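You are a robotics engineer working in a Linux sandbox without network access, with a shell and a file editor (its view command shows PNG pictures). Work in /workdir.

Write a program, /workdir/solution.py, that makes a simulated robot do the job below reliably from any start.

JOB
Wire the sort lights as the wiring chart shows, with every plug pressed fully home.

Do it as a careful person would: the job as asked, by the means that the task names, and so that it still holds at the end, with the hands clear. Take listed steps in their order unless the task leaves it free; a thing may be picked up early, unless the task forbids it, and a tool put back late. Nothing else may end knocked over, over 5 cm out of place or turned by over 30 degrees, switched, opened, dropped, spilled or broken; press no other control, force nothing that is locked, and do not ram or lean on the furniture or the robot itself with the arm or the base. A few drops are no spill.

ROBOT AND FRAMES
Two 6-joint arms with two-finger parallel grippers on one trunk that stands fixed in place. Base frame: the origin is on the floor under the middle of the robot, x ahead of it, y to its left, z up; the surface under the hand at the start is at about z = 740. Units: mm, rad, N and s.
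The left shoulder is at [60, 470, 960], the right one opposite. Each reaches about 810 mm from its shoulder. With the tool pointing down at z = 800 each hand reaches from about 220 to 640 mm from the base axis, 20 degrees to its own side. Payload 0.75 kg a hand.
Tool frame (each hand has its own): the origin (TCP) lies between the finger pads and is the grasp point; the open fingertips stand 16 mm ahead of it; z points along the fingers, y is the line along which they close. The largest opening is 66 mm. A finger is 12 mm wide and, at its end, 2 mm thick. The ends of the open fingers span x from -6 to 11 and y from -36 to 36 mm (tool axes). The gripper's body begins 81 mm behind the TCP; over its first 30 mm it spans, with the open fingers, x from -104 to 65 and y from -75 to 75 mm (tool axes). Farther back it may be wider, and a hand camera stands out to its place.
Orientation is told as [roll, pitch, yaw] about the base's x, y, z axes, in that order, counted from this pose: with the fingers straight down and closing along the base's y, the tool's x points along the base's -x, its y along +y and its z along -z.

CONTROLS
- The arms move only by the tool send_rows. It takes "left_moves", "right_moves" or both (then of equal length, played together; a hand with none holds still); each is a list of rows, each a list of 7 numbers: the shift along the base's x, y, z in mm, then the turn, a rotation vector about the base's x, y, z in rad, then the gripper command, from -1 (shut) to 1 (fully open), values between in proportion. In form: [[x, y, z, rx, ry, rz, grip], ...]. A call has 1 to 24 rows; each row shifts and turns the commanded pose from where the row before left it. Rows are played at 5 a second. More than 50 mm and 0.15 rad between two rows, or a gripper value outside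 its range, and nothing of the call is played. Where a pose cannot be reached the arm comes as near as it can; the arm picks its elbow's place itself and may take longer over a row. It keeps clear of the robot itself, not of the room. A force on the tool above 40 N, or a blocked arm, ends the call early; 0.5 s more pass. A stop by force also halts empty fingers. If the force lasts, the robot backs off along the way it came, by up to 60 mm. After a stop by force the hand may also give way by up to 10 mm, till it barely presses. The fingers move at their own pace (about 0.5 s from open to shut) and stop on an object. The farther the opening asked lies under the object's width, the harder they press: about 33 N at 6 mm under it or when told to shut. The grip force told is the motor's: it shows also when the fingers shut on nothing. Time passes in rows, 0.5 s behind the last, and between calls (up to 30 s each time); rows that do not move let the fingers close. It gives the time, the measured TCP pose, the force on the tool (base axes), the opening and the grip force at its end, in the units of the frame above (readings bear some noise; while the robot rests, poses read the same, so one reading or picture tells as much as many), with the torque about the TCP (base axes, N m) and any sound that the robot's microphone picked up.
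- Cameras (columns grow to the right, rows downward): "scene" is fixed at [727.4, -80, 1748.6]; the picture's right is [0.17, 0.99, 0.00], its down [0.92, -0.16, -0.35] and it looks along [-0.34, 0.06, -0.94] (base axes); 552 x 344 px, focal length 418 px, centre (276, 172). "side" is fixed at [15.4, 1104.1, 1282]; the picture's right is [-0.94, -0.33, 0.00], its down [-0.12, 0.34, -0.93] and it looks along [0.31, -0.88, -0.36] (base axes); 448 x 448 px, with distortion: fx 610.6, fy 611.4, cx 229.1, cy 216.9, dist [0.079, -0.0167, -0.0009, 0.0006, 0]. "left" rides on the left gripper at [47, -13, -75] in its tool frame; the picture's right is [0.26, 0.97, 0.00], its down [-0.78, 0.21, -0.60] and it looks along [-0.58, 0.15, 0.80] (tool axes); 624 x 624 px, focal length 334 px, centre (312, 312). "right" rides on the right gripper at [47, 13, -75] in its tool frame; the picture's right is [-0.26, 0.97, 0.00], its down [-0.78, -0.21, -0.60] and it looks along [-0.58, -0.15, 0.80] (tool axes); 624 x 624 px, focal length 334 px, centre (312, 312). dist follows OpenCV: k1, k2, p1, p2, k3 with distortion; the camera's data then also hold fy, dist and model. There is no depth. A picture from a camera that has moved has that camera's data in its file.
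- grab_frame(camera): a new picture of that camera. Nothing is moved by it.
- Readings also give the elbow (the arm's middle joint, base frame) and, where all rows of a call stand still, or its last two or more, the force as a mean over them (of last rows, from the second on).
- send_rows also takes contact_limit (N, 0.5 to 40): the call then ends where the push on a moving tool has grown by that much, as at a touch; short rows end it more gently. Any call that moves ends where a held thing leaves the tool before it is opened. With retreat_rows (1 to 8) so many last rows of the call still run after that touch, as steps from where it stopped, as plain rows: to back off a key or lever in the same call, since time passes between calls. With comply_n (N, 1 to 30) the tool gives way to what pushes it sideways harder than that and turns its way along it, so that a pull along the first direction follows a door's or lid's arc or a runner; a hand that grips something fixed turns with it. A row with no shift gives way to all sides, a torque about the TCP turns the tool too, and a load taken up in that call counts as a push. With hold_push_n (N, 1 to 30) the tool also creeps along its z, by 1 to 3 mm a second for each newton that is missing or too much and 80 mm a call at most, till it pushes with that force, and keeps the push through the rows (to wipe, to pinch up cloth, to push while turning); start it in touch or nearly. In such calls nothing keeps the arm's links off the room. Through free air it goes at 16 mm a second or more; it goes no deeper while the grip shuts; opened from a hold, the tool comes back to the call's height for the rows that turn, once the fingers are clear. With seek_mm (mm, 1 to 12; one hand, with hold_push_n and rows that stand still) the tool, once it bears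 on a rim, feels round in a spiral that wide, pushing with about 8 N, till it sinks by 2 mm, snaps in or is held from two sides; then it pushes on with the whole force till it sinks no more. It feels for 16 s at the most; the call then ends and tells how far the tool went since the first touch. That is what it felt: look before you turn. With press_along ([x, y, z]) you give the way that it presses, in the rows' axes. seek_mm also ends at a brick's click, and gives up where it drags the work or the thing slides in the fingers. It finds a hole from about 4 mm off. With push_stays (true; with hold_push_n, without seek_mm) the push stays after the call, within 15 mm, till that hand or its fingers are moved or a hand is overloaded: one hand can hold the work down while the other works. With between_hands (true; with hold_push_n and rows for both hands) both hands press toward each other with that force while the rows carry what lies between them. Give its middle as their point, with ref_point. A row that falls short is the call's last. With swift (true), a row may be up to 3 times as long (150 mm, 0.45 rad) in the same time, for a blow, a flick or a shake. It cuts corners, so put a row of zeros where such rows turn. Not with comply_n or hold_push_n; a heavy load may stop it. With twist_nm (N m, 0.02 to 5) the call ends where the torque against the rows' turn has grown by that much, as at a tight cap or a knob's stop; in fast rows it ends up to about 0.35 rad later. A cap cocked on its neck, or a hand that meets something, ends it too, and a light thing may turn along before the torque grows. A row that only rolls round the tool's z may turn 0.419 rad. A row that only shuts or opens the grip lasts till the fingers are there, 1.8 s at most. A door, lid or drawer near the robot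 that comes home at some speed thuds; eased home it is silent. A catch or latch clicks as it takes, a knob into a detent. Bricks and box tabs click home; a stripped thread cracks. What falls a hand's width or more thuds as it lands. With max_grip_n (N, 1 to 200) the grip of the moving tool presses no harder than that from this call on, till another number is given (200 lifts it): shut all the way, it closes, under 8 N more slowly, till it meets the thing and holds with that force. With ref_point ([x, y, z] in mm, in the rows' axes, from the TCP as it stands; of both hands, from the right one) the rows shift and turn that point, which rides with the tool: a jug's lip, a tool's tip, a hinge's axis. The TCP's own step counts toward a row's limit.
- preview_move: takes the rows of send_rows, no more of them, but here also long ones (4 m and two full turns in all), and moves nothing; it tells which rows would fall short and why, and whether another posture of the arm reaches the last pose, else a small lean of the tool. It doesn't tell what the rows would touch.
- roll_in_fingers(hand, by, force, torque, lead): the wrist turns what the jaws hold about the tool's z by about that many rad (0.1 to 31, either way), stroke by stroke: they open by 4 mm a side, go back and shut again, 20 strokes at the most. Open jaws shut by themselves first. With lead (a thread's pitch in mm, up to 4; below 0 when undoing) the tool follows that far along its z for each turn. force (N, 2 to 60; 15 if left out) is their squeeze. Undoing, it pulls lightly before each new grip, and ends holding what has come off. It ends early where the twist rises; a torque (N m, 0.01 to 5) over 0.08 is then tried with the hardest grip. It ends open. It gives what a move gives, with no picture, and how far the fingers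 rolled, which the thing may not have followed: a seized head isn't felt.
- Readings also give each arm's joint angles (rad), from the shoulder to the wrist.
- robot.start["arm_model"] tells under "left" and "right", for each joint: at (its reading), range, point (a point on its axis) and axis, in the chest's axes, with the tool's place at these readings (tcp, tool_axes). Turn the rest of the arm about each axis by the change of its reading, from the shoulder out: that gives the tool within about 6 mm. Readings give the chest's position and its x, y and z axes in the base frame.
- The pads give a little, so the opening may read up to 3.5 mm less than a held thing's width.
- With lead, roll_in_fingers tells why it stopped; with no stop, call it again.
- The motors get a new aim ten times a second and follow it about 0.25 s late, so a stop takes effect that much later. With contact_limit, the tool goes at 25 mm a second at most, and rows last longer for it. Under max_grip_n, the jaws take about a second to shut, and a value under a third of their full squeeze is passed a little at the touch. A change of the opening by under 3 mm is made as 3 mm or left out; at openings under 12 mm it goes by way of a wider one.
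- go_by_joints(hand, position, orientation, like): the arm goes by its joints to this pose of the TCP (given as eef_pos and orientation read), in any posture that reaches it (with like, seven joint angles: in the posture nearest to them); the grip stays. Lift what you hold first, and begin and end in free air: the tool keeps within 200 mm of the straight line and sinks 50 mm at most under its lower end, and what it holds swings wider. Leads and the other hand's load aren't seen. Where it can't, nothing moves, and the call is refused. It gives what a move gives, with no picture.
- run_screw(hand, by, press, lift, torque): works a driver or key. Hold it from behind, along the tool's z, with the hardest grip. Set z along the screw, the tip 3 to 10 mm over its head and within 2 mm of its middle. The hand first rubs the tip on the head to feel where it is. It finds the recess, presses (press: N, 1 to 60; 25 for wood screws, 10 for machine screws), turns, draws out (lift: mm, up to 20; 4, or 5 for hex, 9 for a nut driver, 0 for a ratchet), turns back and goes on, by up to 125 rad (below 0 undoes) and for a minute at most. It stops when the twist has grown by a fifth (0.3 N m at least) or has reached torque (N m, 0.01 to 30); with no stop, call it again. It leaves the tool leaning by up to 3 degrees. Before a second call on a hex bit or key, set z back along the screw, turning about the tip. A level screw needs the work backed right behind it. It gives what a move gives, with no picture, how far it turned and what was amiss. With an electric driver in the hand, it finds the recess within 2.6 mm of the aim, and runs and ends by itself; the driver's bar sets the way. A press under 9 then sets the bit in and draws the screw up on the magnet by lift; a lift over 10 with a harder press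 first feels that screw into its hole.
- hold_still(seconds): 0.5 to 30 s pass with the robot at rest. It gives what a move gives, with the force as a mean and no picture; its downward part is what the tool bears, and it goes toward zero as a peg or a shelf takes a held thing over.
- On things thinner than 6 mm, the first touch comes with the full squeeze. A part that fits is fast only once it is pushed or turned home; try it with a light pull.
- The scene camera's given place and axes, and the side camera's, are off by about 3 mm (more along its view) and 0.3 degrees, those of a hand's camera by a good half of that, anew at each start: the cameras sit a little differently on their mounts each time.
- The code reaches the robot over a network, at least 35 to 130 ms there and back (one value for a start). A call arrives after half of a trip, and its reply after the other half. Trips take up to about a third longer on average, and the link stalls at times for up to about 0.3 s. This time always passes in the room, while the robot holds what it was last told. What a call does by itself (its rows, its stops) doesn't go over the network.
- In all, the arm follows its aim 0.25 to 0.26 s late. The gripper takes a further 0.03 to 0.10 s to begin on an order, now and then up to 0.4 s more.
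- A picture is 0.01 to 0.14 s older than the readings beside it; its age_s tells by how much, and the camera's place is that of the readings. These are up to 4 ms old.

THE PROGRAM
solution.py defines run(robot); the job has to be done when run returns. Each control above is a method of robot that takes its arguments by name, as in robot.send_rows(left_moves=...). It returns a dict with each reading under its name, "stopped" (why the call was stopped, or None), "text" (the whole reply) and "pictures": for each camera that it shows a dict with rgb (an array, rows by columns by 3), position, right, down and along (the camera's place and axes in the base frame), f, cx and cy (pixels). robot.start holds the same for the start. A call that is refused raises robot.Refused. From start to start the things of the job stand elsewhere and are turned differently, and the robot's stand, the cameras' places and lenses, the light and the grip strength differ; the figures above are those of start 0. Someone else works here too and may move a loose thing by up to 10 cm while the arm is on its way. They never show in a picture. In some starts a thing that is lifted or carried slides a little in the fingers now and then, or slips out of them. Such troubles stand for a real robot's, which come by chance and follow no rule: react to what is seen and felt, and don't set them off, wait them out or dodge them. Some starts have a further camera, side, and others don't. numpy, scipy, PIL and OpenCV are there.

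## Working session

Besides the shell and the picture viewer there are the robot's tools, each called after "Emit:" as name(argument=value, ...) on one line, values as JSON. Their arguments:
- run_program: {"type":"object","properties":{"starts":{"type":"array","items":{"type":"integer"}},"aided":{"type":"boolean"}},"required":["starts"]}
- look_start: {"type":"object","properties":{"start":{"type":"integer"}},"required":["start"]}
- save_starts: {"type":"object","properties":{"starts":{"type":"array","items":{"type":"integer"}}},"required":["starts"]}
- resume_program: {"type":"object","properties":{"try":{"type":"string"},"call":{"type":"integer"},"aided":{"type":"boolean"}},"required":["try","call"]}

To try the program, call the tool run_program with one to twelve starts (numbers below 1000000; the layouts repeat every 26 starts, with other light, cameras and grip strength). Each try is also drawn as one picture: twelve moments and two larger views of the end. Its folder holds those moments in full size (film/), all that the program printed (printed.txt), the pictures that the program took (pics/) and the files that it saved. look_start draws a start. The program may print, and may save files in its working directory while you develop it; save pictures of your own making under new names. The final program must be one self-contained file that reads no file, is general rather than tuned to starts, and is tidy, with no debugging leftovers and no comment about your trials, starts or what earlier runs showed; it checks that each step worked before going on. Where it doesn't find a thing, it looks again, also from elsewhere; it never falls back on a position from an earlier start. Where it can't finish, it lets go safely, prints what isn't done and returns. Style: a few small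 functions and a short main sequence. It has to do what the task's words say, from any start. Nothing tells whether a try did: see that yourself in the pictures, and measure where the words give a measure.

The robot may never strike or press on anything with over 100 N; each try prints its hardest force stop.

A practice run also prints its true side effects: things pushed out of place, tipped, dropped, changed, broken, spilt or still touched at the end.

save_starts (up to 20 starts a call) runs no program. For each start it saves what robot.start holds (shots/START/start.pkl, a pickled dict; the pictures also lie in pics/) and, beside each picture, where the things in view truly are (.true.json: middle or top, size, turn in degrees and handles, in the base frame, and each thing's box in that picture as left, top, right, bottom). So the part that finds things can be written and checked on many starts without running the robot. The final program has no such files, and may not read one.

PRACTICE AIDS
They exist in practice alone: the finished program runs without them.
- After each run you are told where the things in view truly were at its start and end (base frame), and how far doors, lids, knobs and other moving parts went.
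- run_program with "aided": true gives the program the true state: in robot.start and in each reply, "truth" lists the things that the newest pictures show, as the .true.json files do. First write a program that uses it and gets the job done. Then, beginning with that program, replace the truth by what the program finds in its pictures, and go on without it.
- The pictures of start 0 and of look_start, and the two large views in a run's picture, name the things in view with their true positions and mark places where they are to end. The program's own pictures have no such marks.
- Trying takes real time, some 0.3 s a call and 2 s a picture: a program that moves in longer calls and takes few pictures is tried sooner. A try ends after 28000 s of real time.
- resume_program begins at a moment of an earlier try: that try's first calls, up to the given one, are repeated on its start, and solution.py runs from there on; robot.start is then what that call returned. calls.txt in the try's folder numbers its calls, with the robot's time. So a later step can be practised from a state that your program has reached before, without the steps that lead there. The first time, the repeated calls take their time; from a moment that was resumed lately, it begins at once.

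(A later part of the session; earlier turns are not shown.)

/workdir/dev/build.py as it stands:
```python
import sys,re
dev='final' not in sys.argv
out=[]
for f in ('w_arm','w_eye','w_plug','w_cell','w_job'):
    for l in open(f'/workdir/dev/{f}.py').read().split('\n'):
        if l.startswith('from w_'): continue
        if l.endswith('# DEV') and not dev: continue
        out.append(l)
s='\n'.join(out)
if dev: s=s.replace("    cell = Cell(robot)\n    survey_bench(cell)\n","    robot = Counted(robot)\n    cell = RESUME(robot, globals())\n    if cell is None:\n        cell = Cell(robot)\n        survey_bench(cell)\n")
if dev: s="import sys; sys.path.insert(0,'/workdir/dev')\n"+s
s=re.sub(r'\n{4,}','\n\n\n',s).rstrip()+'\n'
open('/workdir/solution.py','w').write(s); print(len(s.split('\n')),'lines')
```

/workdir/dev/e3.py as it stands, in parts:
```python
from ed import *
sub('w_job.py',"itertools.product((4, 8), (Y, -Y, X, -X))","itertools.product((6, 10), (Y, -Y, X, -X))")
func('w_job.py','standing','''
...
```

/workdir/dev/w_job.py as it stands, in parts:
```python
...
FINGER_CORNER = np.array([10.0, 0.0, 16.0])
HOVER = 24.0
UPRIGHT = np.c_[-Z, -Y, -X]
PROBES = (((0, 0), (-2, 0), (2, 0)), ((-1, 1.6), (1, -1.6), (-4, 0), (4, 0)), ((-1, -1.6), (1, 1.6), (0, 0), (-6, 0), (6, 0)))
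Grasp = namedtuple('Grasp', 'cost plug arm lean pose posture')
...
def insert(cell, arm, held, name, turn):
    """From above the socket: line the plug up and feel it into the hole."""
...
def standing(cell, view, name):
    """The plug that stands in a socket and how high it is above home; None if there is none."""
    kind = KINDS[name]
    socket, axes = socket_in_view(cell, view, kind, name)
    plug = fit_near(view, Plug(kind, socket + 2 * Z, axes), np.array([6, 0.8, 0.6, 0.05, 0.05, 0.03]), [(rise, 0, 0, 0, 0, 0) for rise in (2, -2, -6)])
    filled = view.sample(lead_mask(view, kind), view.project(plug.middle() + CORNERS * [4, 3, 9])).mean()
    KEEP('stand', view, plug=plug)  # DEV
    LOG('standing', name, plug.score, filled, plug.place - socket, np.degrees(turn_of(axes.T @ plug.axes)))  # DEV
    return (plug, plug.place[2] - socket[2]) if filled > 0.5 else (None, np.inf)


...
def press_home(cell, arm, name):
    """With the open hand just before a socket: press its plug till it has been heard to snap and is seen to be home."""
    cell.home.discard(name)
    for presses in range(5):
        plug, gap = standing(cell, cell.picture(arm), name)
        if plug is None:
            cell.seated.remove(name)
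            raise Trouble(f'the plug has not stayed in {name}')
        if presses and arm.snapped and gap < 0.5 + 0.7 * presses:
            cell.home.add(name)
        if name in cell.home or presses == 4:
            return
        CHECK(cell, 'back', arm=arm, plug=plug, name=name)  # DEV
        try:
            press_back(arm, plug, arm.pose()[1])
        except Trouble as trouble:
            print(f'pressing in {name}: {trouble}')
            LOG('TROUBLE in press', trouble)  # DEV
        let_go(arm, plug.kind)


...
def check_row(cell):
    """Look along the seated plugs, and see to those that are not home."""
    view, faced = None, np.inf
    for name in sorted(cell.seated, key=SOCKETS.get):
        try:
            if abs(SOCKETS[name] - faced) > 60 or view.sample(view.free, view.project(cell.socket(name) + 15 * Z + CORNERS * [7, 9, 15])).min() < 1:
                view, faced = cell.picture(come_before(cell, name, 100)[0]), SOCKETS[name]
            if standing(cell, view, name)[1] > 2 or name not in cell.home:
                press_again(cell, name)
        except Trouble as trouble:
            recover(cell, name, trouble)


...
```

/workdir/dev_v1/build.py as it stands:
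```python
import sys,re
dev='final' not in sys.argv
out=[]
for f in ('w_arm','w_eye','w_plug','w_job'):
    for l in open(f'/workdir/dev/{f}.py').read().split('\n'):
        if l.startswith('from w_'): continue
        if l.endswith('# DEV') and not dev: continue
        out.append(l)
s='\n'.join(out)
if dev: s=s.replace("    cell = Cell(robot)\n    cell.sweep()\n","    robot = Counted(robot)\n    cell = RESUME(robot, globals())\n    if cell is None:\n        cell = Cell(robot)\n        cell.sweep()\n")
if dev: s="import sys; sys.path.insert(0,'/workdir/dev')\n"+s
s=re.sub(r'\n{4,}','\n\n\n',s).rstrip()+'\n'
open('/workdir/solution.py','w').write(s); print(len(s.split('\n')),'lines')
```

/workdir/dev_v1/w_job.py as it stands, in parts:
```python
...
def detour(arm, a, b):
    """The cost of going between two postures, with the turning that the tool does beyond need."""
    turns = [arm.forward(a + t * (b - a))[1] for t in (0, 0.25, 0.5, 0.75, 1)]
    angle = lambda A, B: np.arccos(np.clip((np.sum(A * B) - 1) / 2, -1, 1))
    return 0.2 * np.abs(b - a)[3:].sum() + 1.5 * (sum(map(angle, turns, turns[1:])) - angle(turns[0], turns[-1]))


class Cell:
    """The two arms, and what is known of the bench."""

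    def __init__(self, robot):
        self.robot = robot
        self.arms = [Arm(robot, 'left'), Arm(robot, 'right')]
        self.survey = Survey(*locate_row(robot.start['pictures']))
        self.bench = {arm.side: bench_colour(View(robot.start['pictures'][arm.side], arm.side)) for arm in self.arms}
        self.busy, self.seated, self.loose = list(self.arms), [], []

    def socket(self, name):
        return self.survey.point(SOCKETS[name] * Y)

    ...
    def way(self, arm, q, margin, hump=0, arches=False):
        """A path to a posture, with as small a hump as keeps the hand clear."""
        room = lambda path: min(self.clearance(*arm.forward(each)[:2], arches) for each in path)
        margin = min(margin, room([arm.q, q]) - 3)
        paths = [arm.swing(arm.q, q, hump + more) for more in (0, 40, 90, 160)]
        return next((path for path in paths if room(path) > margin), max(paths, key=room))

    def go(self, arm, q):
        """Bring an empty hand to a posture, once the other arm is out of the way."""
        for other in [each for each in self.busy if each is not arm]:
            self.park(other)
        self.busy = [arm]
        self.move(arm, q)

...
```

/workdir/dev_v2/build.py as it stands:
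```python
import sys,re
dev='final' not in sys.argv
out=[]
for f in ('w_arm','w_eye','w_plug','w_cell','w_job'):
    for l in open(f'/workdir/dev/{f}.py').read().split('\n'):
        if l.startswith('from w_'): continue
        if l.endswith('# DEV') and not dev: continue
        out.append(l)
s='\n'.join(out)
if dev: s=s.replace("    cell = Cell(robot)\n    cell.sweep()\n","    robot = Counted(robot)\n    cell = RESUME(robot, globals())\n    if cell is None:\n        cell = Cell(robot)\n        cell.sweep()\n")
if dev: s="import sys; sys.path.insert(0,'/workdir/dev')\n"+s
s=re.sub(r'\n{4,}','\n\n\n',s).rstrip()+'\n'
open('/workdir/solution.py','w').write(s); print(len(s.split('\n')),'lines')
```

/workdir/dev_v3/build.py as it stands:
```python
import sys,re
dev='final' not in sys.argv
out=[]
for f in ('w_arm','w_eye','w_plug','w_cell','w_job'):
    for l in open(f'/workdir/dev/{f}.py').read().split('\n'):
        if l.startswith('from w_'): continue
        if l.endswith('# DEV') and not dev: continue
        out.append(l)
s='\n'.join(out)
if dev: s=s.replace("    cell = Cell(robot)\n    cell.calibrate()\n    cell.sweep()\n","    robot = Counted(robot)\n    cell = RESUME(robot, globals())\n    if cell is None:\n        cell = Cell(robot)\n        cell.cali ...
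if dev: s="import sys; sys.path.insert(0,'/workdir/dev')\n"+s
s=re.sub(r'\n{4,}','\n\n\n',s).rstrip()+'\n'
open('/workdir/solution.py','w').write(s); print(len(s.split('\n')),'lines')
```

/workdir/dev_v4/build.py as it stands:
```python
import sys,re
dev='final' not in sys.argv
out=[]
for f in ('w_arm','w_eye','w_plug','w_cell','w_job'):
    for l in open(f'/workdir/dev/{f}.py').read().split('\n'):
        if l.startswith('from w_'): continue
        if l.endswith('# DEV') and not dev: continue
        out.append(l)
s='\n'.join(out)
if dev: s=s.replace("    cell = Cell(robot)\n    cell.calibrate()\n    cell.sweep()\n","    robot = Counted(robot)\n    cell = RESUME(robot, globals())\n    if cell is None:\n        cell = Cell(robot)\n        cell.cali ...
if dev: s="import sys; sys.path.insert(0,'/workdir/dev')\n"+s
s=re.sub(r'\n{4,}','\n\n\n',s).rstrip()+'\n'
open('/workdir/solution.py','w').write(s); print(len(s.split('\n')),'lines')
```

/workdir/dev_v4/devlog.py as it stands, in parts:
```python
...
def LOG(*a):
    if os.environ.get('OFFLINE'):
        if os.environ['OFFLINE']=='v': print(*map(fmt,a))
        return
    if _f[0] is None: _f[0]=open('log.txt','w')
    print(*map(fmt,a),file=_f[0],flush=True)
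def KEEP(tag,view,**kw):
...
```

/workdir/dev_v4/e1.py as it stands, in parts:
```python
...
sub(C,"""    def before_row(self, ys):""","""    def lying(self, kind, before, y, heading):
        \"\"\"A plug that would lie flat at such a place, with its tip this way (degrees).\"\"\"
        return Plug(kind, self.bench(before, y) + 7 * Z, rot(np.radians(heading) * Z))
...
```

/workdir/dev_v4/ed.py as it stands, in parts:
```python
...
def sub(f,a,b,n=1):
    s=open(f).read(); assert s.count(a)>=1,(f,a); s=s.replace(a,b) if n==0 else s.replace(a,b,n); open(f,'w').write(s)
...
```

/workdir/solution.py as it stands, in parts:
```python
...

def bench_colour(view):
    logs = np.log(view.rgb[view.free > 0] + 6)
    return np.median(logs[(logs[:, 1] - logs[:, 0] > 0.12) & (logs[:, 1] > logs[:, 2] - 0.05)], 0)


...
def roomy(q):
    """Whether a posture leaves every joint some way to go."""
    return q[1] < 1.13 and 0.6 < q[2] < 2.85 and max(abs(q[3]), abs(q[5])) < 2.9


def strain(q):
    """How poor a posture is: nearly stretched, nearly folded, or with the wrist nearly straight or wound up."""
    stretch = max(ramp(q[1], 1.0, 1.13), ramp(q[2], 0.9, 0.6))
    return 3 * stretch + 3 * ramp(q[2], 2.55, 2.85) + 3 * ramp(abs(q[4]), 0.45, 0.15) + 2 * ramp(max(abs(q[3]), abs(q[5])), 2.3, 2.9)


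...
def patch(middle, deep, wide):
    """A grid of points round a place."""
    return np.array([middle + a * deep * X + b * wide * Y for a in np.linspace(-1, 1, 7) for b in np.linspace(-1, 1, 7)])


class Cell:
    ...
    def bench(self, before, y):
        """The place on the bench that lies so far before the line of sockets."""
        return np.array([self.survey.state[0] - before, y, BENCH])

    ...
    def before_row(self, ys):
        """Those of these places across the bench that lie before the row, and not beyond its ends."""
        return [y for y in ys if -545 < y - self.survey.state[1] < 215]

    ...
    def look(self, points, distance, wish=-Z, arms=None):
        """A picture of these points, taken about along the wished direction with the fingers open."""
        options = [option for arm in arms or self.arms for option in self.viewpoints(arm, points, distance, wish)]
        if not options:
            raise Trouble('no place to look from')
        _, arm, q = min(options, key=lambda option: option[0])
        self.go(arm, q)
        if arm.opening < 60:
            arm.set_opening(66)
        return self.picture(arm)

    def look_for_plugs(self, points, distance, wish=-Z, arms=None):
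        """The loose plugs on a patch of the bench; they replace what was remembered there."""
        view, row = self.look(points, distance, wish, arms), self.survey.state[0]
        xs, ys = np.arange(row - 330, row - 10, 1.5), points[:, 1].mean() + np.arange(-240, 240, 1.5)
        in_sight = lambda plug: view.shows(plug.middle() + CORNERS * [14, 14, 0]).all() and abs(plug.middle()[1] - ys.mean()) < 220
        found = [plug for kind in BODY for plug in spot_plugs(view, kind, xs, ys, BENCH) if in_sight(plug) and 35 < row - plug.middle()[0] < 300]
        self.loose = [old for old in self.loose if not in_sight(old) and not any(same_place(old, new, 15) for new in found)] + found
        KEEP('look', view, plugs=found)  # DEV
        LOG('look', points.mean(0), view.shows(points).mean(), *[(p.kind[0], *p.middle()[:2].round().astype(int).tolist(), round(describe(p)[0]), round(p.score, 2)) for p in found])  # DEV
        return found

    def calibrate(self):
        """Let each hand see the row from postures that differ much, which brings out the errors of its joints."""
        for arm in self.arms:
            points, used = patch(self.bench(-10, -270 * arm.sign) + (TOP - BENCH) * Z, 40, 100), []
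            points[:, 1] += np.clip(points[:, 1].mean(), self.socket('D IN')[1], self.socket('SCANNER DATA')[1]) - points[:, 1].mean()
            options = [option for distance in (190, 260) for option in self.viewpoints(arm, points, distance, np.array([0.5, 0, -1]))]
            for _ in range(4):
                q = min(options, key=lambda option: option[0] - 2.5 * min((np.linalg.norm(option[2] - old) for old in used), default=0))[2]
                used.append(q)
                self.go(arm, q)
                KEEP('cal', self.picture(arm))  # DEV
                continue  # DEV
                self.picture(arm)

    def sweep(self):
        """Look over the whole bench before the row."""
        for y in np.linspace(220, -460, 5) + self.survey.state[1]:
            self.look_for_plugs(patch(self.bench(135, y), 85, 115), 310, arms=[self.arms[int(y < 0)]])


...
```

```bash
cd /workdir; cat > dev/st8.py <<'E'
import glob,re,sys,numpy as np
n=0
for r in sorted(sum([glob.glob(f'/workdir/runs/{a}*') for a in sys.argv[1:]],[])):
    st=None
    for l in open(r+'/log.txt',errors='ignore'):
        m=re.match(r'standing (\w+ \w+) (\S+) (\S+) \[(.*?)\] \[(.*?)\]',l)
        if m: st=m
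        m=re.match(r'  back 7 \[(.*?)\] \[(.*?)\] (\S+) (\w+)',l)
        if m:
            n+=1
            if float(m[3])>9.5: print(r[-11:],st[1],st[2],st[4],'|',m[1],m[3],m[4])
print(n)
E
python3 dev/st8.py 026 027 030; python3 -c "import black" ; python3 -c "import yapf"; python3 -c "import pyflakes"; python3 -c "import pycodestyle"; python3 dev/build.py final; awk '{ if (length($0)>120) a++; if (length($0)>140) b++; if (length($0)>160) c++ } END {print a,b,c,NR}' solution.py
```

```text
026_start11 CONTROLLER DATA 0.58 0.23 -1.08 -1.63 | 0.62 0.83 1.27 11.90 False
026_start15 CONTROLLER DATA 0.63 -0.14 -0.10 -0.56 | -0.05 -0.57 0.80 16.70 True
027_start19 SCANNER DATA 0.57 -0.34 0.09 4.75 | -0.22 -0.98 0.01 12.00 False
027_start22 A IN 0.60 0.08 1.28 -0.41 | 1.38 0.24 3.10 9.80 False
027_start22 SCANNER DATA 0.43 0.69 -1.92 -2.37 | 2.30 1.91 3.57 11.70 False
027_start33 A OUT 0.56 -0.24 0.54 0.76 | -1.41 1.22 1.45 9.80 False
030_start55 CONTROLLER DATA 0.56 0.36 -0.29 -1.90 | 1.23 0.68 0.82 16.60 True
030_start55 SCANNER DATA 0.53 -0.48 -0.92 -1.76 | 1.21 0.99 0.93 11.70 True
030_start57 CONTROLLER DATA 0.54 0.13 0.25 -2.16 | 1.61 -0.12 2.42 11.50 True
030_start57 SCANNER DATA 0.48 -0.15 -0.42 -2.96 | 0.81 0.47 0.99 16.70 True
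030_start58 B OUT 0.61 0.02 -0.31 0.42 | -0.47 -0.16 -1.30 15.60 True
030_start61 CONTROLLER DATA 0.69 -0.43 -0.73 -1.77 | -0.27 0.76 0.91 16.70 True
443
1443 lines
100 33 6 1442Traceback (most recent call last):
  File "<string>", line 1, in <module>
    import black
ModuleNotFoundError: No module named 'black'
Traceback (most recent call last):
  File "<string>", line 1, in <module>
    import yapf
ModuleNotFoundError: No module named 'yapf'
Traceback (most recent call last):
  File "<string>", line 1, in <module>
    import pyflakes
ModuleNotFoundError: No module named 'pyflakes'
Traceback (most recent call last):
  File "<string>", line 1, in <module>
    import pycodestyle
ModuleNotFoundError: No module named 'pycodestyle'
```

```bash
cd /workdir; cp -r dev dev_v5; cat dev/ed.py; cd dev; python3 - <<'E'
from ed import *
sub('w_job.py',"""    return (plug, plug.place[2] - socket[2]) if filled > 0.5 else (None, np.inf)""",
"""    gap = max(plug.place[2] - socket[2], 0)
    plug.place[2] = socket[2] + gap
    return (plug, gap) if filled > 0.5 else (None, np.inf)""")
sub('w_job.py',"if standing(cell, view, name)[1] > 2 or name not in cell.home:","if standing(cell, view, name)[1] > HOME_GAP or name not in cell.home:")
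sub('w_job.py',"gap < 0.5 + 0.7 * presses","gap < HOME_GAP + 0.7 * presses")
sub('w_job.py',"HOVER = 24.0\n","HOVER = 24.0\nHOME_GAP = 0.45\n")
E
cd ..; python3 dev/build.py final; cp solution.py /tmp/before_tidy.py; grep -n '.\{121,\}' dev/w_*.py | grep -v "# DEV" | sed 's/dev\///' 
```

```text
import re
def sub(f,a,b,n=1):
    s=open(f).read(); assert s.count(a)>=1,(f,a); s=s.replace(a,b) if n==0 else s.replace(a,b,n); open(f,'w').write(s)
def func(f,name,new,indent=''):
    s=open(f).read()
    m=re.search(r'^'+indent+r'def '+name+r'\(.*?(?=^'+(indent+r'def |^class |^def ' if indent else r'def |^class |^[A-Z_]+ = ')+r'|\Z)',s,re.S|re.M); assert m,name
    tail=re.search(r'\n*\Z',m.group(0)).group(0)
    open(f,'w').write(s[:m.start()]+new.strip('\n')+tail+s[m.end():])
1446 lines
w_arm.py:36:    for angle, axis, link in zip(q, (sign * Z, Y, Y, sign * Z, Y, sign * Z), (0 * Z, UPPER_ARM, FOREARM * Z, 0 * Z, 0 * Z, HAND * Z)):
w_arm.py:52:    q2 = np.arctan2(np.hypot(w[0], w[1]), w[2]) - np.arctan2(FOREARM * np.sin(bend), upper + FOREARM * np.cos(bend)) - slant
w_arm.py:55:                      k * np.arccos(np.clip(M[2, 2], -1, 1)), sign * np.arctan2(k * M[2, 1], -k * M[2, 0])]) for k in (1, -1)]
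w_arm.py:76:        self.snapped |= any(line.startswith('heard') and ('snap' in line or 'click' in line) for line in reply.get('text', '').split('\n'))
w_arm.py:116:                between[:3] += np.linalg.solve(J[:3, :3].T @ J[:3, :3] + 3000 * np.eye(3), J[:3, :3].T @ (a + t * (b - a) + hump * np.sin(np.pi * t) * Z - p))
w_arm.py:205:        """One small correction that brings a point (in tool axes) to the goal; only joints with a real need are stirred."""
w_arm.py:211:        edge = np.where(need > 0, np.clip(lead, LEAD_HIGH - 0.002, LEAD_HIGH + 0.012), np.clip(lead, LEAD_LOW - 0.012, LEAD_LOW + 0.002))
w_arm.py:212:        self.play([np.where(np.abs(need) > [0.0007, 0.002, 0.002, 0.003, 0.002, 0.004], self.q + need + edge, self.aim + 0.5 * need)])
w_arm.py:224:        """Aim the joints so that the hand bears down, or pulls up, with this force at a point (in tool axes), and leans aside with that one."""
w_cell.py:4:HAND_POINTS = np.array([(x, y, z) for z, xs, ys in ((-10, (-10, 10), (-22, 22)), (-35, (-16, 16), (-32, 32)), (-60, (-22, 22), (-42, 0, 42)),
w_cell.py:5:                                                    (-81, (-32, 32), (-75, -38, 0, 38, 75)), (-111, (-32, 32), (-75, 0, 75)),
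w_cell.py:7:                                                    (-81, (-104, -80, -55), (-22, 0, 22)), (-120, (-104, -70), (-22, 22)),
w_cell.py:20:    return 3 * stretch + 3 * ramp(q[2], 2.55, 2.85) + 3 * ramp(abs(q[4]), 0.45, 0.15) + 2 * ramp(max(abs(q[3]), abs(q[5])), 2.3, 2.9)
w_cell.py:37:        best = [min(((total + cost + (detour(arm, path[-1], q) if path else 0), path + [q]) for total, path in best), key=lambda way: way[0]) for q, cost in options]
w_cell.py:43:    return np.array([middle + a * deep * X + b * wide * Y for a in np.linspace(-1, 1, 7) for b in np.linspace(-1, 1, 7)])
w_cell.py:58:            arm.eye.place, arm.eye.axes, arm.eye.bench = (arm.eye.place - p) @ R, R.T @ arm.eye.axes, bench_colour(arm.eye)
w_cell.py:83:        """How far the hand, its fingertips aside, stays from bench, units, chart, trunk, and seated plugs or the arches of their cords."""
w_cell.py:85:                 ((BAND, -560, -50), (BACK, 266, 26)), ((115, -600, -50), (400, 400, 300)), TRUNK - self.survey.state[:3]]
w_cell.py:128:                cost = 14 * (1 - eye.shows(points).mean()) + 4 * np.linalg.norm(sight - unit(wish)) + 5 * ramp(self.clearance(p, R, True), 40, 0)
w_cell.py:129:                yield from ((cost + 0.7 * strain(q) + np.abs(q - arm.q).sum() / 4 + 1.5 * (arm not in self.busy), arm, q) for q in postures)
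w_cell.py:146:        in_sight = lambda plug: view.shows(plug.middle() + CORNERS * [14, 14, 0]).all() and abs(plug.middle()[1] - ys.mean()) < 220
w_cell.py:147:        found = [plug for kind in BODY for plug in spot_plugs(view, kind, xs, ys, BENCH) if in_sight(plug) and 35 < row - plug.middle()[0] < 300]
w_cell.py:148:        self.loose = [old for old in self.loose if not in_sight(old) and not any(same_place(old, new, 15) for new in found)] + found
w_cell.py:157:            points[:, 1] += np.clip(points[:, 1].mean(), self.socket('D IN')[1], self.socket('SCANNER DATA')[1]) - points[:, 1].mean()
w_cell.py:158:            options = [option for distance in (190, 260) for option in self.viewpoints(arm, points, distance, np.array([0.5, 0, -1]))]
w_cell.py:160:                q = min(options, key=lambda option: option[0] - 2.5 * min((np.linalg.norm(option[2] - old) for old in used), default=0))[2]
w_eye.py:8:         (-240.8, 87.5, (35, 65, 160)), (-338.9, 87.5, (190, 160, 20)), (-436.9, 87.5, (25, 100, 50)), (-525.8, 65.5, SLATE)]
w_eye.py:9:SOCKETS = {'POWER DC': 229.9, 'SCANNER DATA': 139.4, 'CONTROLLER DC': 50.6, 'CONTROLLER DATA': 0.0, 'CONTROLLER OUT': -50.6,
w_eye.py:24:            wide = np.array([[(0, 199), (209, 195), (211, 232), (-22, 624), (-22, 624)], [(624, 340), (415, 254), (403, 285), (462, 624), (624, 624)]])
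w_eye.py:25:            shut = np.array([[(0, 226), (296, 217), (294, 252), (172, 624), (0, 624)], [(624, 344), (346, 234), (333, 268), (358, 624), (624, 624)]])
w_eye.py:44:        return (self.sample(self.free, self.project(points)) > 0) & (-sights[..., 2] > np.hypot(sights[..., 0], sights[..., 1]))
w_eye.py:52:        grid = self.project(np.stack([*np.meshgrid(xs, ys, indexing='ij'), np.full((len(xs), len(ys)), z)], -1)).astype(np.float32)
w_eye.py:83:        parts += [segment((FRONT + 4) * X + (y + k * width / 2) * Y, (BAND - 3) * X + (y + k * width / 2) * Y, -k * Y, 4) for k in (1, -1)]
w_eye.py:90:    layers = np.dstack([np.minimum(np.minimum(red, green), blue), red - green, (red + green) / 2 - blue]).astype(np.float32)
w_eye.py:99:        pattern[round((FRONT + 44) / 2):, columns][:32], pattern[round((BAND + 44) / 2):round((BACK + 44) / 2), columns] = (160, 165, 175), colour
w_eye.py:102:    seen, valid = view.from_above(view.rgb, np.arange(xs[0] - 44, xs[-1] + 95, 2), np.arange(ys[0] - 590, ys[-1] + 289, 2), TOP)
w_eye.py:124:    return pixels, across * np.sign(np.sum(across * (view.project(points + normals, change) - pixels), 1, keepdims=True))
w_eye.py:129:    return base, np.transpose([(function(x + h * e) - base) / h for e, h in zip(np.eye(len(x)), np.broadcast_to(step, len(x)))])
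w_eye.py:133:    """Correct the camera's pose till the edges fit; gives the change, its spread, and how many edges agree of how many."""
w_eye.py:146:            trust = np.clip(strength / 0.12, 0, 1) ** 2 / (1 + ((shift - J @ step) / (span / 5)) ** 2) / (span / 2.5) ** 2
w_eye.py:186:        bare = np.all([np.linalg.norm(self.edges[0] - y * Y, axis=1) > 12 for y in [9999, *map(SOCKETS.get, filled)]], 0)
w_eye.py:191:            i, j = np.unravel_index(match_row(view, self.state[0] + near, self.state[1] + near).argmax(), (len(near),) * 2)
w_eye.py:193:        change, spread, agree, shown = max((fit_row(view, points, normals, prior, start) for start in starts), key=lambda fit: fit[2])
w_eye.py:202:        return np.r_[self.state[:3] + onward @ (fitted[0] - before[:3]) - view.place, turn_of(onward @ fitted[1] @ view.axes.T)]
w_eye.py:209:        score = score + cv2.GaussianBlur(cv2.dilate(match_row(View(pictures[name], side), xs, ys), np.ones((blur, blur))), (0, 0), blur / 2)
w_job.py:5:CHART = [('link', 'B OUT', 'C IN'), ('link', 'C OUT', 'D IN'), ('link', 'D OUT', 'BUZZER IN'), ('link', 'A OUT', 'B IN'),
w_job.py:6:         ('link', 'CONTROLLER OUT', 'A IN'), ('scanner', 'SCANNER DATA', 'CONTROLLER DATA'), ('power', 'POWER DC', 'CONTROLLER DC')]
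w_job.py:14:PROBES = (((0, 0), (-2, 0), (2, 0)), ((-1, 1.6), (1, -1.6), (-4, 0), (4, 0)), ((-1, -1.6), (1, 1.6), (0, 0), (-6, 0), (6, 0)))
w_job.py:27:        plug = max((fit_lying([each.view], each) for each in again if each.kind == seen.kind and same_place(each, seen, 20)), key=lambda plug: plug.score, default=None)
w_job.py:51:    return min((other for other in cell.loose if other.kind == plug.kind and not same_place(other, plug, 15) and mismatch(other) < 70), key=mismatch, default=None)
w_job.py:57:        return sorted((plug for plug in cell.loose if plug.kind == kind), key=lambda plug: abs(plug.middle()[1] - middle))
w_job.py:66:        found = cell.look_for_plugs(patch((nearest.middle() + (partner_of(cell, nearest) or nearest).middle()) / 2 - 30 * X, 70, 70), 230)
w_job.py:85:    for middle, least in ((at, 1.5), (cell.bench(100, y), 1.5), (cell.bench(110, y + 120), 1.5), (cell.bench(110, y - 120), 1.5), (cell.bench(210, y), 0.5),
w_job.py:86:                          (cell.bench(70, y + 50), 0.5), (cell.bench(70, y - 50), 0.5), (cell.bench(130, y + 190), 0), (cell.bench(130, y - 190), 0), (at, -0.9)):
w_job.py:88:        found = [plug for plug in found if plug.kind == kind and np.linalg.norm(plug.middle() - cell.socket(name)) < 340]
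w_job.py:99:    """Where a plug sits in the fingers: leaning from their line toward the hand's camera, held by its sides or by its broad faces."""
w_job.py:125:    return tool_for(held_pose(plug.kind, lean), plug.at(-GRIP_BACK * X) + GRIP_BACK * along, np.c_[along, level, np.cross(along, level)])
w_job.py:130:    return cell.socket(name) + (height + SHELL[kind][0]) * Z, rot((cell.survey.state[3] + np.radians(turn)) * Z) @ UPRIGHT
w_job.py:140:    """A free place before the row for the lead's other plug to come down; it lies flat most often on the side away from the cord's bend."""
w_job.py:145:        return min(room, 75) - 0.25 * abs(y - a - np.clip(b - a, -100, 100) / 2) - 0.5 * max(0, 110 - y * np.sign(b)) + 0.4 * np.clip(bend * (a - y), -30, 50)
w_job.py:155:        poses.append([(np.r_[(p - back * R @ held.axes[:, 0])[:2], 1000], rot(angle * R[:, 1]) @ R, abs(back - 40) / 40 + abs(angle - 0.25))
w_job.py:163:    return [[(place - 50 * pitch * X, rot(yaw * Z) @ rot(pitch * Y) @ R, (pitch + abs(yaw)) / share) for pitch in (0, 0.35, 0.7) for yaw in (0, 0.5 * arm.sign)]
w_job.py:164:            for place, share in ((landing + 290 * Z - 20 * X, 1), (landing + 240 * Z - 20 * X, 1), ((landing + p) / 2 * (X + Y) + 940 * Z, 0.5))]
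w_job.py:182:        poses = lifting(held, pose, len(names) == 2) + (trailing(arm, landing, hover) if len(names) == 2 else []) + [[(*hover, 0)]]
w_job.py:191:    beside = [(a - GRIP_BACK, k * (BODY[plug.kind][1] / 2 + b), -4) for a in range(-9, 10, 3) for b in (6, 8, 10, 12) for k in (1, -1)]
w_job.py:203:        failed = sum(2 + 2 * (old.arm.side == arm.side and abs(lean - old.lean) < 7) for old in cell.tried if same_place(old.plug, plug, 12))
w_job.py:205:            yield Grasp(crowd + failed + abs(skew) / 3 + ((lean - 56) / 10) ** 2 + 3 * ramp(room, 15, 3) + strain(q), plug, arm, lean, (p, R), q)
w_job.py:235:        found = max([found] + [fit_lying([view], seen) for seen in spotted if same_place(seen, plug, 22)], key=lambda each: each.score)
w_job.py:257:        return other.cost + abs(other.lean - grasp.lean) / 5 + 5 * (not any(entries(cell, arm, held_pose(plug.kind, other.lean, on_side), names)))
w_job.py:259:    options = [other for other in grasps(cell, plug, arm) if arm.straight(arm.q, other.pose[0] - 22 * other.pose[1][:, 2], other.pose[1])]
w_job.py:301:    found = fit_near(view, expected, np.array([3, 1.5, 3, 0.02, 0.08, 0.02])[order], [np.array([0, 0, 0, 0, pitch, 0])[order] for pitch in (-0.08, 0, 0.08)])
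w_job.py:355:        if any(probe(arm, held, socket, socket + forth * ahead + aside * np.cross(Z, ahead), R) for forth, aside in offsets):
w_job.py:373:    plug = fit_near(view, Plug(kind, socket + 2 * Z, axes), np.array([6, 0.8, 0.6, 0.05, 0.05, 0.03]), [(rise, 0, 0, 0, 0, 0) for rise in (2, -2, -6)])
w_job.py:383:    """Push on the back of a standing plug, with a fingertip on either side of its cord; one that does not snap is rocked free."""
w_job.py:431:    grips = [(arm, lean) for arm in cell.arms for lean in (48, 56, 64, 72) if any(entries(cell, arm, held_pose(kind, lean), names))]
w_job.py:441:            yield 12 * doubt + 5 * crowd + abs(across - y) / 70 + abs(before - (205 if far else 145)) / 30 + 2 * abs(plug.axes[1, 0]) + np.random.rand(), plug
w_job.py:445:    """Tool poses that set a held plug down there, with their costs; one held by its faces is tipped over, this way and that by turns."""
w_job.py:455:    """The poses, before a plug is laid, that draw its anchored cord nearly straight, so that the cord's bend comes to lie on the bench."""
w_job.py:457:    return [[(p + 50 * Z + unit(out) * reach - out, R, (295 - reach) / 20) for reach in (295, 270, 245, np.linalg.norm(out))]]
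w_job.py:465:    for cost, plug in sorted(resting_places(cell, held.kind, names, anchor, y, anchor and awry), key=lambda option: option[0]):
w_job.py:474:        options = [(0, held.carried(*origin), route(arm, [[(origin[0] + 30 * Z, origin[1], 0)]], arm.q)[1][1:], origin[0] + 3 * Z, origin[1])]
w_job.py:486:    """Bring the plug in the hand to one of these sockets and press it home, or at least lay it where that can be done."""
w_job.py:582:    return [name for name in names if name not in cell.seated], next((name for name in names if name in cell.seated), None)
w_job.py:598:                plug_in(cell, find_free_end(cell, kind, anchor) if anchor else find_lead(cell, kind, names), waiting, anchor)
w_job.py:622:            if abs(SOCKETS[name] - faced) > 60 or view.sample(view.free, view.project(cell.socket(name) + 15 * Z + CORNERS * [7, 9, 15])).min() < 1:
w_job.py:649:    print(f'Not done: no plug is home in {", ".join(missing)}.' if missing else 'All leads are wired, and their plugs pressed home.')
w_plug.py:34:        return min(self.at((CORNERS - X) * body / 2 - 1.5 * CORNERS)[:, 2].min() - 1.5, self.at((CORNERS + X) * shell / 2 - CORNERS)[:, 2].min() - 1)
w_plug.py:58:        mask = ramp(warm + 0.6 * cold, -0.2, -0.08) * ramp(warm, 0.25, 0.1) * ramp(cold, 0.32, 0.18) * ramp(green, 0.05, -0.2)
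w_plug.py:63:    """Plugs that lie about level: a body of the lead's colour with a cord behind it, and nothing such beside or before it."""
w_plug.py:123:            found += [(corners[i] + t * (corners[j] - corners[i]), normal, radius) for t in np.linspace(0.06, 0.94, int(np.clip(np.linalg.norm(along) / 4, 3, 14)))]
w_plug.py:133:    others = [(-(body[0] + back) * X, k * normal, radius) for back, radius in ((4, 3.2), (6, 2.9), (11, 2.2), (14, 2.2), (17, 2.2)) for k in (1, -1)]
w_plug.py:140:    others, metal = ([part for part in group if cv2.pointPolygonTest(hull, view.project(plug.at(part[0])).tolist(), True) < -1.6 * scale - 2] for group in (others, metal))
w_plug.py:146:    """Fit a plug's outline to its pictures and score it by the last. doubts(plug) gives what is known besides, in standard deviations."""
w_plug.py:147:    layers = [(-cv2.GaussianBlur(lead_mask(view, start.kind), (0, 0), 0.7), cv2.GaussianBlur(np.sqrt(view.rgb), (0, 0), 0.7)) for view in views]
w_plug.py:156:            return views[i].project(points) + normals * (radii * views[i].f / np.linalg.norm(points - views[i].place, axis=1))[:, None] + x[6 + 2 * i:8 + 2 * i]
w_plug.py:171:            sways = [x[6 + 2 * i:8 + 2 * i] / (scale * (1.5 if i < len(views) - 1 else 0.01)) for i, scale in enumerate(scales)]
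w_plug.py:172:            return np.concatenate([np.sum((edge(x, i) - targets[i]) * outlines[i][1], 1) for i in range(len(views))] + [doubts(start.moved(x))] + sways)
w_plug.py:179:            step = -np.linalg.solve(J.T @ (J * weight[:, None]) + np.diag(np.r_[[0.01] * 3, [10] * 3, np.zeros(len(x) - 6)]), J.T @ (weight * miss))
w_plug.py:182:    plug.score = float(np.mean((np.sqrt(trust) * np.exp(-(left / 0.9) ** 2))[-len(trusts[-1]):])) - 0.003 * float(np.sum(np.square(doubts(plug))))
w_plug.py:209:    return max((fit_plug([view], expected.moved(np.array(start, float)), doubts) for start in starts), key=lambda plug: plug.score)
```

```bash
cd /workdir/dev; cat > w_arm.py <<'E'
"""Wire the sort lights: put the seven leads into the sockets that the chart names, and press every plug home.

The arms are soft and their readings are off, so the program first learns their errors from pictures of the row of
units, and refines them with every later picture. For each socket it then finds a plug by its colour and outline,
takes it by its sides, measures it in the fingers, feels it into the hole and presses on its back till it snaps.
At the end it looks at every plug again. Units are mm, rad and N, unless degrees are named.
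"""
import copy
import itertools
from collections import namedtuple
from operator import attrgetter, itemgetter

import cv2
import numpy as np
from scipy.ndimage import map_coordinates
from scipy.spatial.transform import Rotation
from devlog import *  # DEV

X, Y, Z = np.eye(3)
CORNERS = np.array(list(itertools.product((-1, 1), repeat=3)), float)
COST, SCORE = itemgetter(0), attrgetter('score')


class Trouble(Exception):
    """A step did not work, and has to be made anew."""


class Lost(Trouble):
    """A plug is found nowhere on the bench."""


def rot(vector):
    return cv2.Rodrigues(np.asarray(vector, float))[0]


def turn_of(R):
    return Rotation.from_matrix(R).as_rotvec()


def unit(vector):
    return vector / np.linalg.norm(vector)


def ramp(value, low, high):
    """0 at low, 1 at high, and in proportion between them."""
    return np.clip((value - low) / (high - low), 0, 1)


def slopes(function, x, step):
    """A function's value at x, and its Jacobian there."""
    base, steps = function(x), np.broadcast_to(step, len(x))
    return base, np.transpose([(function(x + h * e) - base) / h for e, h in zip(np.eye(len(x)), steps)])


# ---------------------------------------------------------------------------------------------------------------------
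# The arms

DOWN = np.diag([-1.0, 1.0, -1.0])
UPPER_ARM, FOREARM, HAND = np.array([59.55, 0.0, 300.0]), 300.0, 199.7
LIMITS = np.array([[-3.05, -1.81, 0.04, -3.05, -1.83, -3.05], [3.05, 1.22, 3.10, 3.05, 2.19, 3.05]])
STIFFNESS = np.array([175, 200, 300, 40, 80, 16.0])  # N m per rad
LEAD_LOW = np.array([-0.002, -0.044, -0.012, -0.004, -0.002, -0.005])  # aim less angle, while a joint turns back
LEAD_HIGH = np.array([0.002, -0.006, 0.003, 0.003, 0.006, 0.003])  # the same, while it turns on


def tool_axes(yaw=0.0, tilt=0.0, roll=0.0):
    """Fingers down, leant forward by tilt, turned by yaw and rolled about themselves (degrees)."""
    yaw, tilt, roll = np.radians([yaw, tilt, roll])
    return rot(yaw * Z) @ rot(-tilt * Y) @ DOWN @ rot(roll * Z)


def shoulder(sign):
    return np.array([60.0, -470.0 * sign, 960.0])


def forward(sign, q):
    """Tool place, tool axes and Jacobian of an arm; sign is -1 for the left one."""
    R, at, axes, points = np.eye(3), shoulder(sign), [], []
    links = 0 * Z, UPPER_ARM, FOREARM * Z, 0 * Z, 0 * Z, HAND * Z
    for angle, axis, link in zip(q, (sign * Z, Y, Y, sign * Z, Y, sign * Z), links):
        axes.append(R @ axis)
        points.append(at)
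        R = R @ rot(axis * angle)
        at = at + R @ link
    return at, R, np.vstack([np.cross(axes, at - np.array(points)).T, np.transpose(axes)])


def inverse(sign, p, R):
    """The two elbow-up postures for a tool pose, or none if it is out of reach."""
    wrist = p - HAND * R[:, 2] - shoulder(sign)
    upper, reach = np.linalg.norm(UPPER_ARM), np.linalg.norm(wrist)
    bend = (reach ** 2 - upper ** 2 - FOREARM ** 2) / (2 * upper * FOREARM)
    if abs(bend) > 0.985:
        return []
    bend, slant, heading = np.arccos(bend), np.arctan2(UPPER_ARM[0], UPPER_ARM[2]), np.arctan2(wrist[1], wrist[0])
    lift = np.arctan2(np.hypot(wrist[0], wrist[1]), wrist[2])
    lift = lift - np.arctan2(FOREARM * np.sin(bend), upper + FOREARM * np.cos(bend)) - slant
    M = (rot(heading * Z) @ rot((lift + bend + slant) * Y)).T @ R
    return [np.array([sign * heading, lift, bend + slant, sign * np.arctan2(k * M[1, 2], k * M[0, 2]),
                      k * np.arccos(np.clip(M[2, 2], -1, 1)), sign * np.arctan2(k * M[2, 1], -k * M[2, 0])])
            for k in (1, -1)]


class Arm:
    """An arm that is moved in true coordinates; its soft joints are led by what their friction and weight take."""

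    def __init__(self, robot, side):
        self.robot, self.side, self.sign = robot, side, -1 if side == 'left' else 1
        self.offsets, self.shift = np.zeros(6), np.zeros(3)
        self.grip, self.aim, self.snapped = 1.0, None, False
        self.take(robot.start)

    def take(self, reply):
        """Note the readings of a reply, and whether a plug was heard to snap in."""
        self.reply = reply
        self.q = np.delete(reply[self.side + '_joint angles'], 2)
        self.opening, self.force = reply[self.side + '_opening'], np.linalg.norm(reply[self.side + '_force'])
        sounds = [line for line in reply.get('text', '').split('\n') if line.startswith('heard')]
        [LOG('HEARD', line) for line in sounds]  # DEV
        self.snapped |= any('snap' in sound or 'click' in sound for sound in sounds)

    def forward(self, q):
        p, R, J = forward(self.sign, q + self.offsets)
        return p + self.shift, R, J

    def pose(self):
        p, R, _ = self.forward(self.q)
        return p + self.reply[self.side + '_eef_pos'] - forward(self.sign, self.q)[0], R

    def distance_to(self, q):
        return np.linalg.norm(self.pose()[0] - self.forward(q)[0])

    def postures(self, p, R):
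        found = [q - self.offsets for q in inverse(self.sign, p - self.shift, R)]
        return [q for q in found if np.all((q > LIMITS[0] + 0.04) & (q < LIMITS[1] - 0.04))]

    def solve(self, p, R, near):
        return min(self.postures(p, R), key=lambda q: np.abs(q - near).sum(), default=None)

    def straight(self, q, p, R, step=25.0):
        """Postures along a straight line from posture q to a pose; None if the wrist would have to flip."""
        a, A, _ = self.forward(q)
        shift, turn, path = p - a, turn_of(R @ A.T), [q]
        count = int(max(np.linalg.norm(shift) / step, np.linalg.norm(turn) / 0.1)) + 1
        for t in np.arange(1, count + 1) / count:
            path.append(self.solve(a + t * shift, rot(t * turn) @ A, path[-1]))
            if path[-1] is None or np.abs(path[-1] - path[-2]).max() > 0.6:
                return None
        return path[1:]

    def swing(self, q, goal, hump=0.0):
        """Postures that turn the wrist's joints evenly while the tool goes straight, or over a hump, to the goal."""
        a, b, path = self.forward(q)[0], self.forward(goal)[0], []
        count = int(max(np.linalg.norm(b - a) / 28, np.abs(goal - q).max() / 0.13)) + 1
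        for t in np.arange(1, count + 1) / count:
            between, wanted = q + t * (goal - q), a + t * (b - a) + hump * np.sin(np.pi * t) * Z
            for _ in range(3):
                p, _, J = self.forward(between)
                between[:3] += np.linalg.solve(J[:3, :3].T @ J[:3, :3] + 3000 * np.eye(3), J[:3, :3].T @ (wanted - p))
                between[2] = max(between[2], 0.5)
            path.append(between)
        return path[:-1] + [goal]

    def jump(self, q):
        """Go to a posture by the joints; False if the robot refuses."""
        aim = q + np.where(q > self.q, LEAD_HIGH, LEAD_LOW)
        p, R, _ = forward(self.sign, aim)
        try:
            self.take(self.robot.go_by_joints(hand=self.side, position=p.tolist(), like=np.insert(aim, 2, 0).tolist(),
                                              orientation=Rotation.from_matrix(R @ DOWN).as_euler('xyz').tolist()))
        except self.robot.Refused:
            LOG('REFUSED', self.side, self.q, q, self.forward(q)[0])  # DEV
            return False
        LOG('jump', self.side, self.forward(q)[0], q, self.q - q, self.reply['time_s'])  # DEV
        self.aim = None if self.reply['stopped'] else aim
        if self.reply['stopped']:
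            raise Trouble(self.reply['stopped'])
        return True

    def send(self, rows):
        moves = {self.side + '_moves': [[*map(float, row), self.grip] for row in rows]}
        try:
            self.take(self.robot.send_rows(**moves))
        except self.robot.Refused as refusal:
            self.aim = None
            raise Trouble(str(refusal)) from refusal
        if self.reply['stopped']:
            self.aim = None
            raise Trouble(self.reply['stopped'])

    def play(self, aims):
        """Send the rows that lead the joints' aim through these angles."""
        poses, rows = [forward(self.sign, q) for q in [self.aim, *aims]], []
        for (a, A, _), (b, B, _) in zip(poses, poses[1:]):
            row = np.r_[b - a, turn_of(B @ A.T)]
            parts = int(max(np.linalg.norm(row[:3]) / 49, np.linalg.norm(row[3:]) / 0.148)) + 1
            rows += [row / parts] * parts
        for i in range(0, len(rows), 24):
            self.send(rows[i:i + 24])
        self.aim = aims[-1]

    def follow(self, path):
        """Go through these postures by rows; the aim is forgotten if the arm ends far from the last."""
        if self.aim is None:
            self.aim = self.q + (LEAD_LOW + LEAD_HIGH) / 2
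        aims, lead = [], np.clip(self.aim - self.q, LEAD_LOW, LEAD_HIGH)
        for a, b in zip([self.q, *path], path):
            lead = np.where(b - a > 2e-4, LEAD_HIGH, np.where(b - a < -2e-4, LEAD_LOW, lead))
            aims.append(b + lead)
        self.play(aims)
        if self.distance_to(path[-1]) > 11:
            self.aim = None
        LOG('follow', self.side, len(path), self.forward(path[-1])[0], path[-1], self.q - path[-1], self.reply['time_s'])  # DEV

    def travel(self, path):
        """Go along a path in free air; by the joints, piece by piece, where the wrist is nearly straight."""
        bends = np.array([self.q, *path])[:, 4]
        if self.aim is not None and (bends.min() > 0.25 or bends.max() < -0.25):
            self.follow(path)
        else:
            for piece in np.array_split(np.array(path), len(path) // 7 + 1):
                if not self.jump(piece[-1]):
                    self.follow(piece)
        if self.aim is None or np.abs(self.q - path[-1]).max() > 0.25:
            self.jump(path[-1])
        if self.distance_to(path[-1]) > 30:
            raise Trouble('the arm has not arrived')

    def line(self, p, R, step=20.0):
        """Go straight to a pose, in rows of about this length."""
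        path = self.straight(self.q, p, R, step)
        if path is None:
            raise Trouble('the hand has no straight way')
        if self.aim is not None or not self.jump(path[-1]):
            self.follow(path)
        if self.aim is None:
            raise Trouble('the arm has not arrived')

    def back_off(self, back, up):
        """Draw the hand upward and, as far as its reach allows, back along its fingers, whatever it was last told."""
        p, R = self.pose()
        shifts = [up * Z - share * back * R[:, 2] for share in (1, 0.6, 0.3, 0)]
        shift = next((shift for shift in shifts if any(q[2] > 0.5 for q in self.postures(p + shift, R))), shifts[-1])
        self.aim = None
        self.send([np.r_[shift, 0 * Z] / 3] * 3)

    def set_opening(self, opening):
        self.grip = max(opening / 33.0 - 1.0, -1.0)
        self.send([np.zeros(6)])

    def nudge(self, point, goal, R):
        """One small correction that brings a point (in tool axes) to the goal; it stirs only joints that need it."""
        a, A = self.pose()
        J, weight = self.forward(self.q)[2], np.array([1, 1, 0.5, 60, 60, 60])
        J[:3] += np.cross(J[3:].T, A @ point).T
        J, error = J * weight[:, None], np.r_[goal - a - A @ point, turn_of(R @ A.T)] * weight
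        need, lead = np.linalg.solve(J.T @ J + 300 * np.eye(6), J.T @ error), self.aim - self.q
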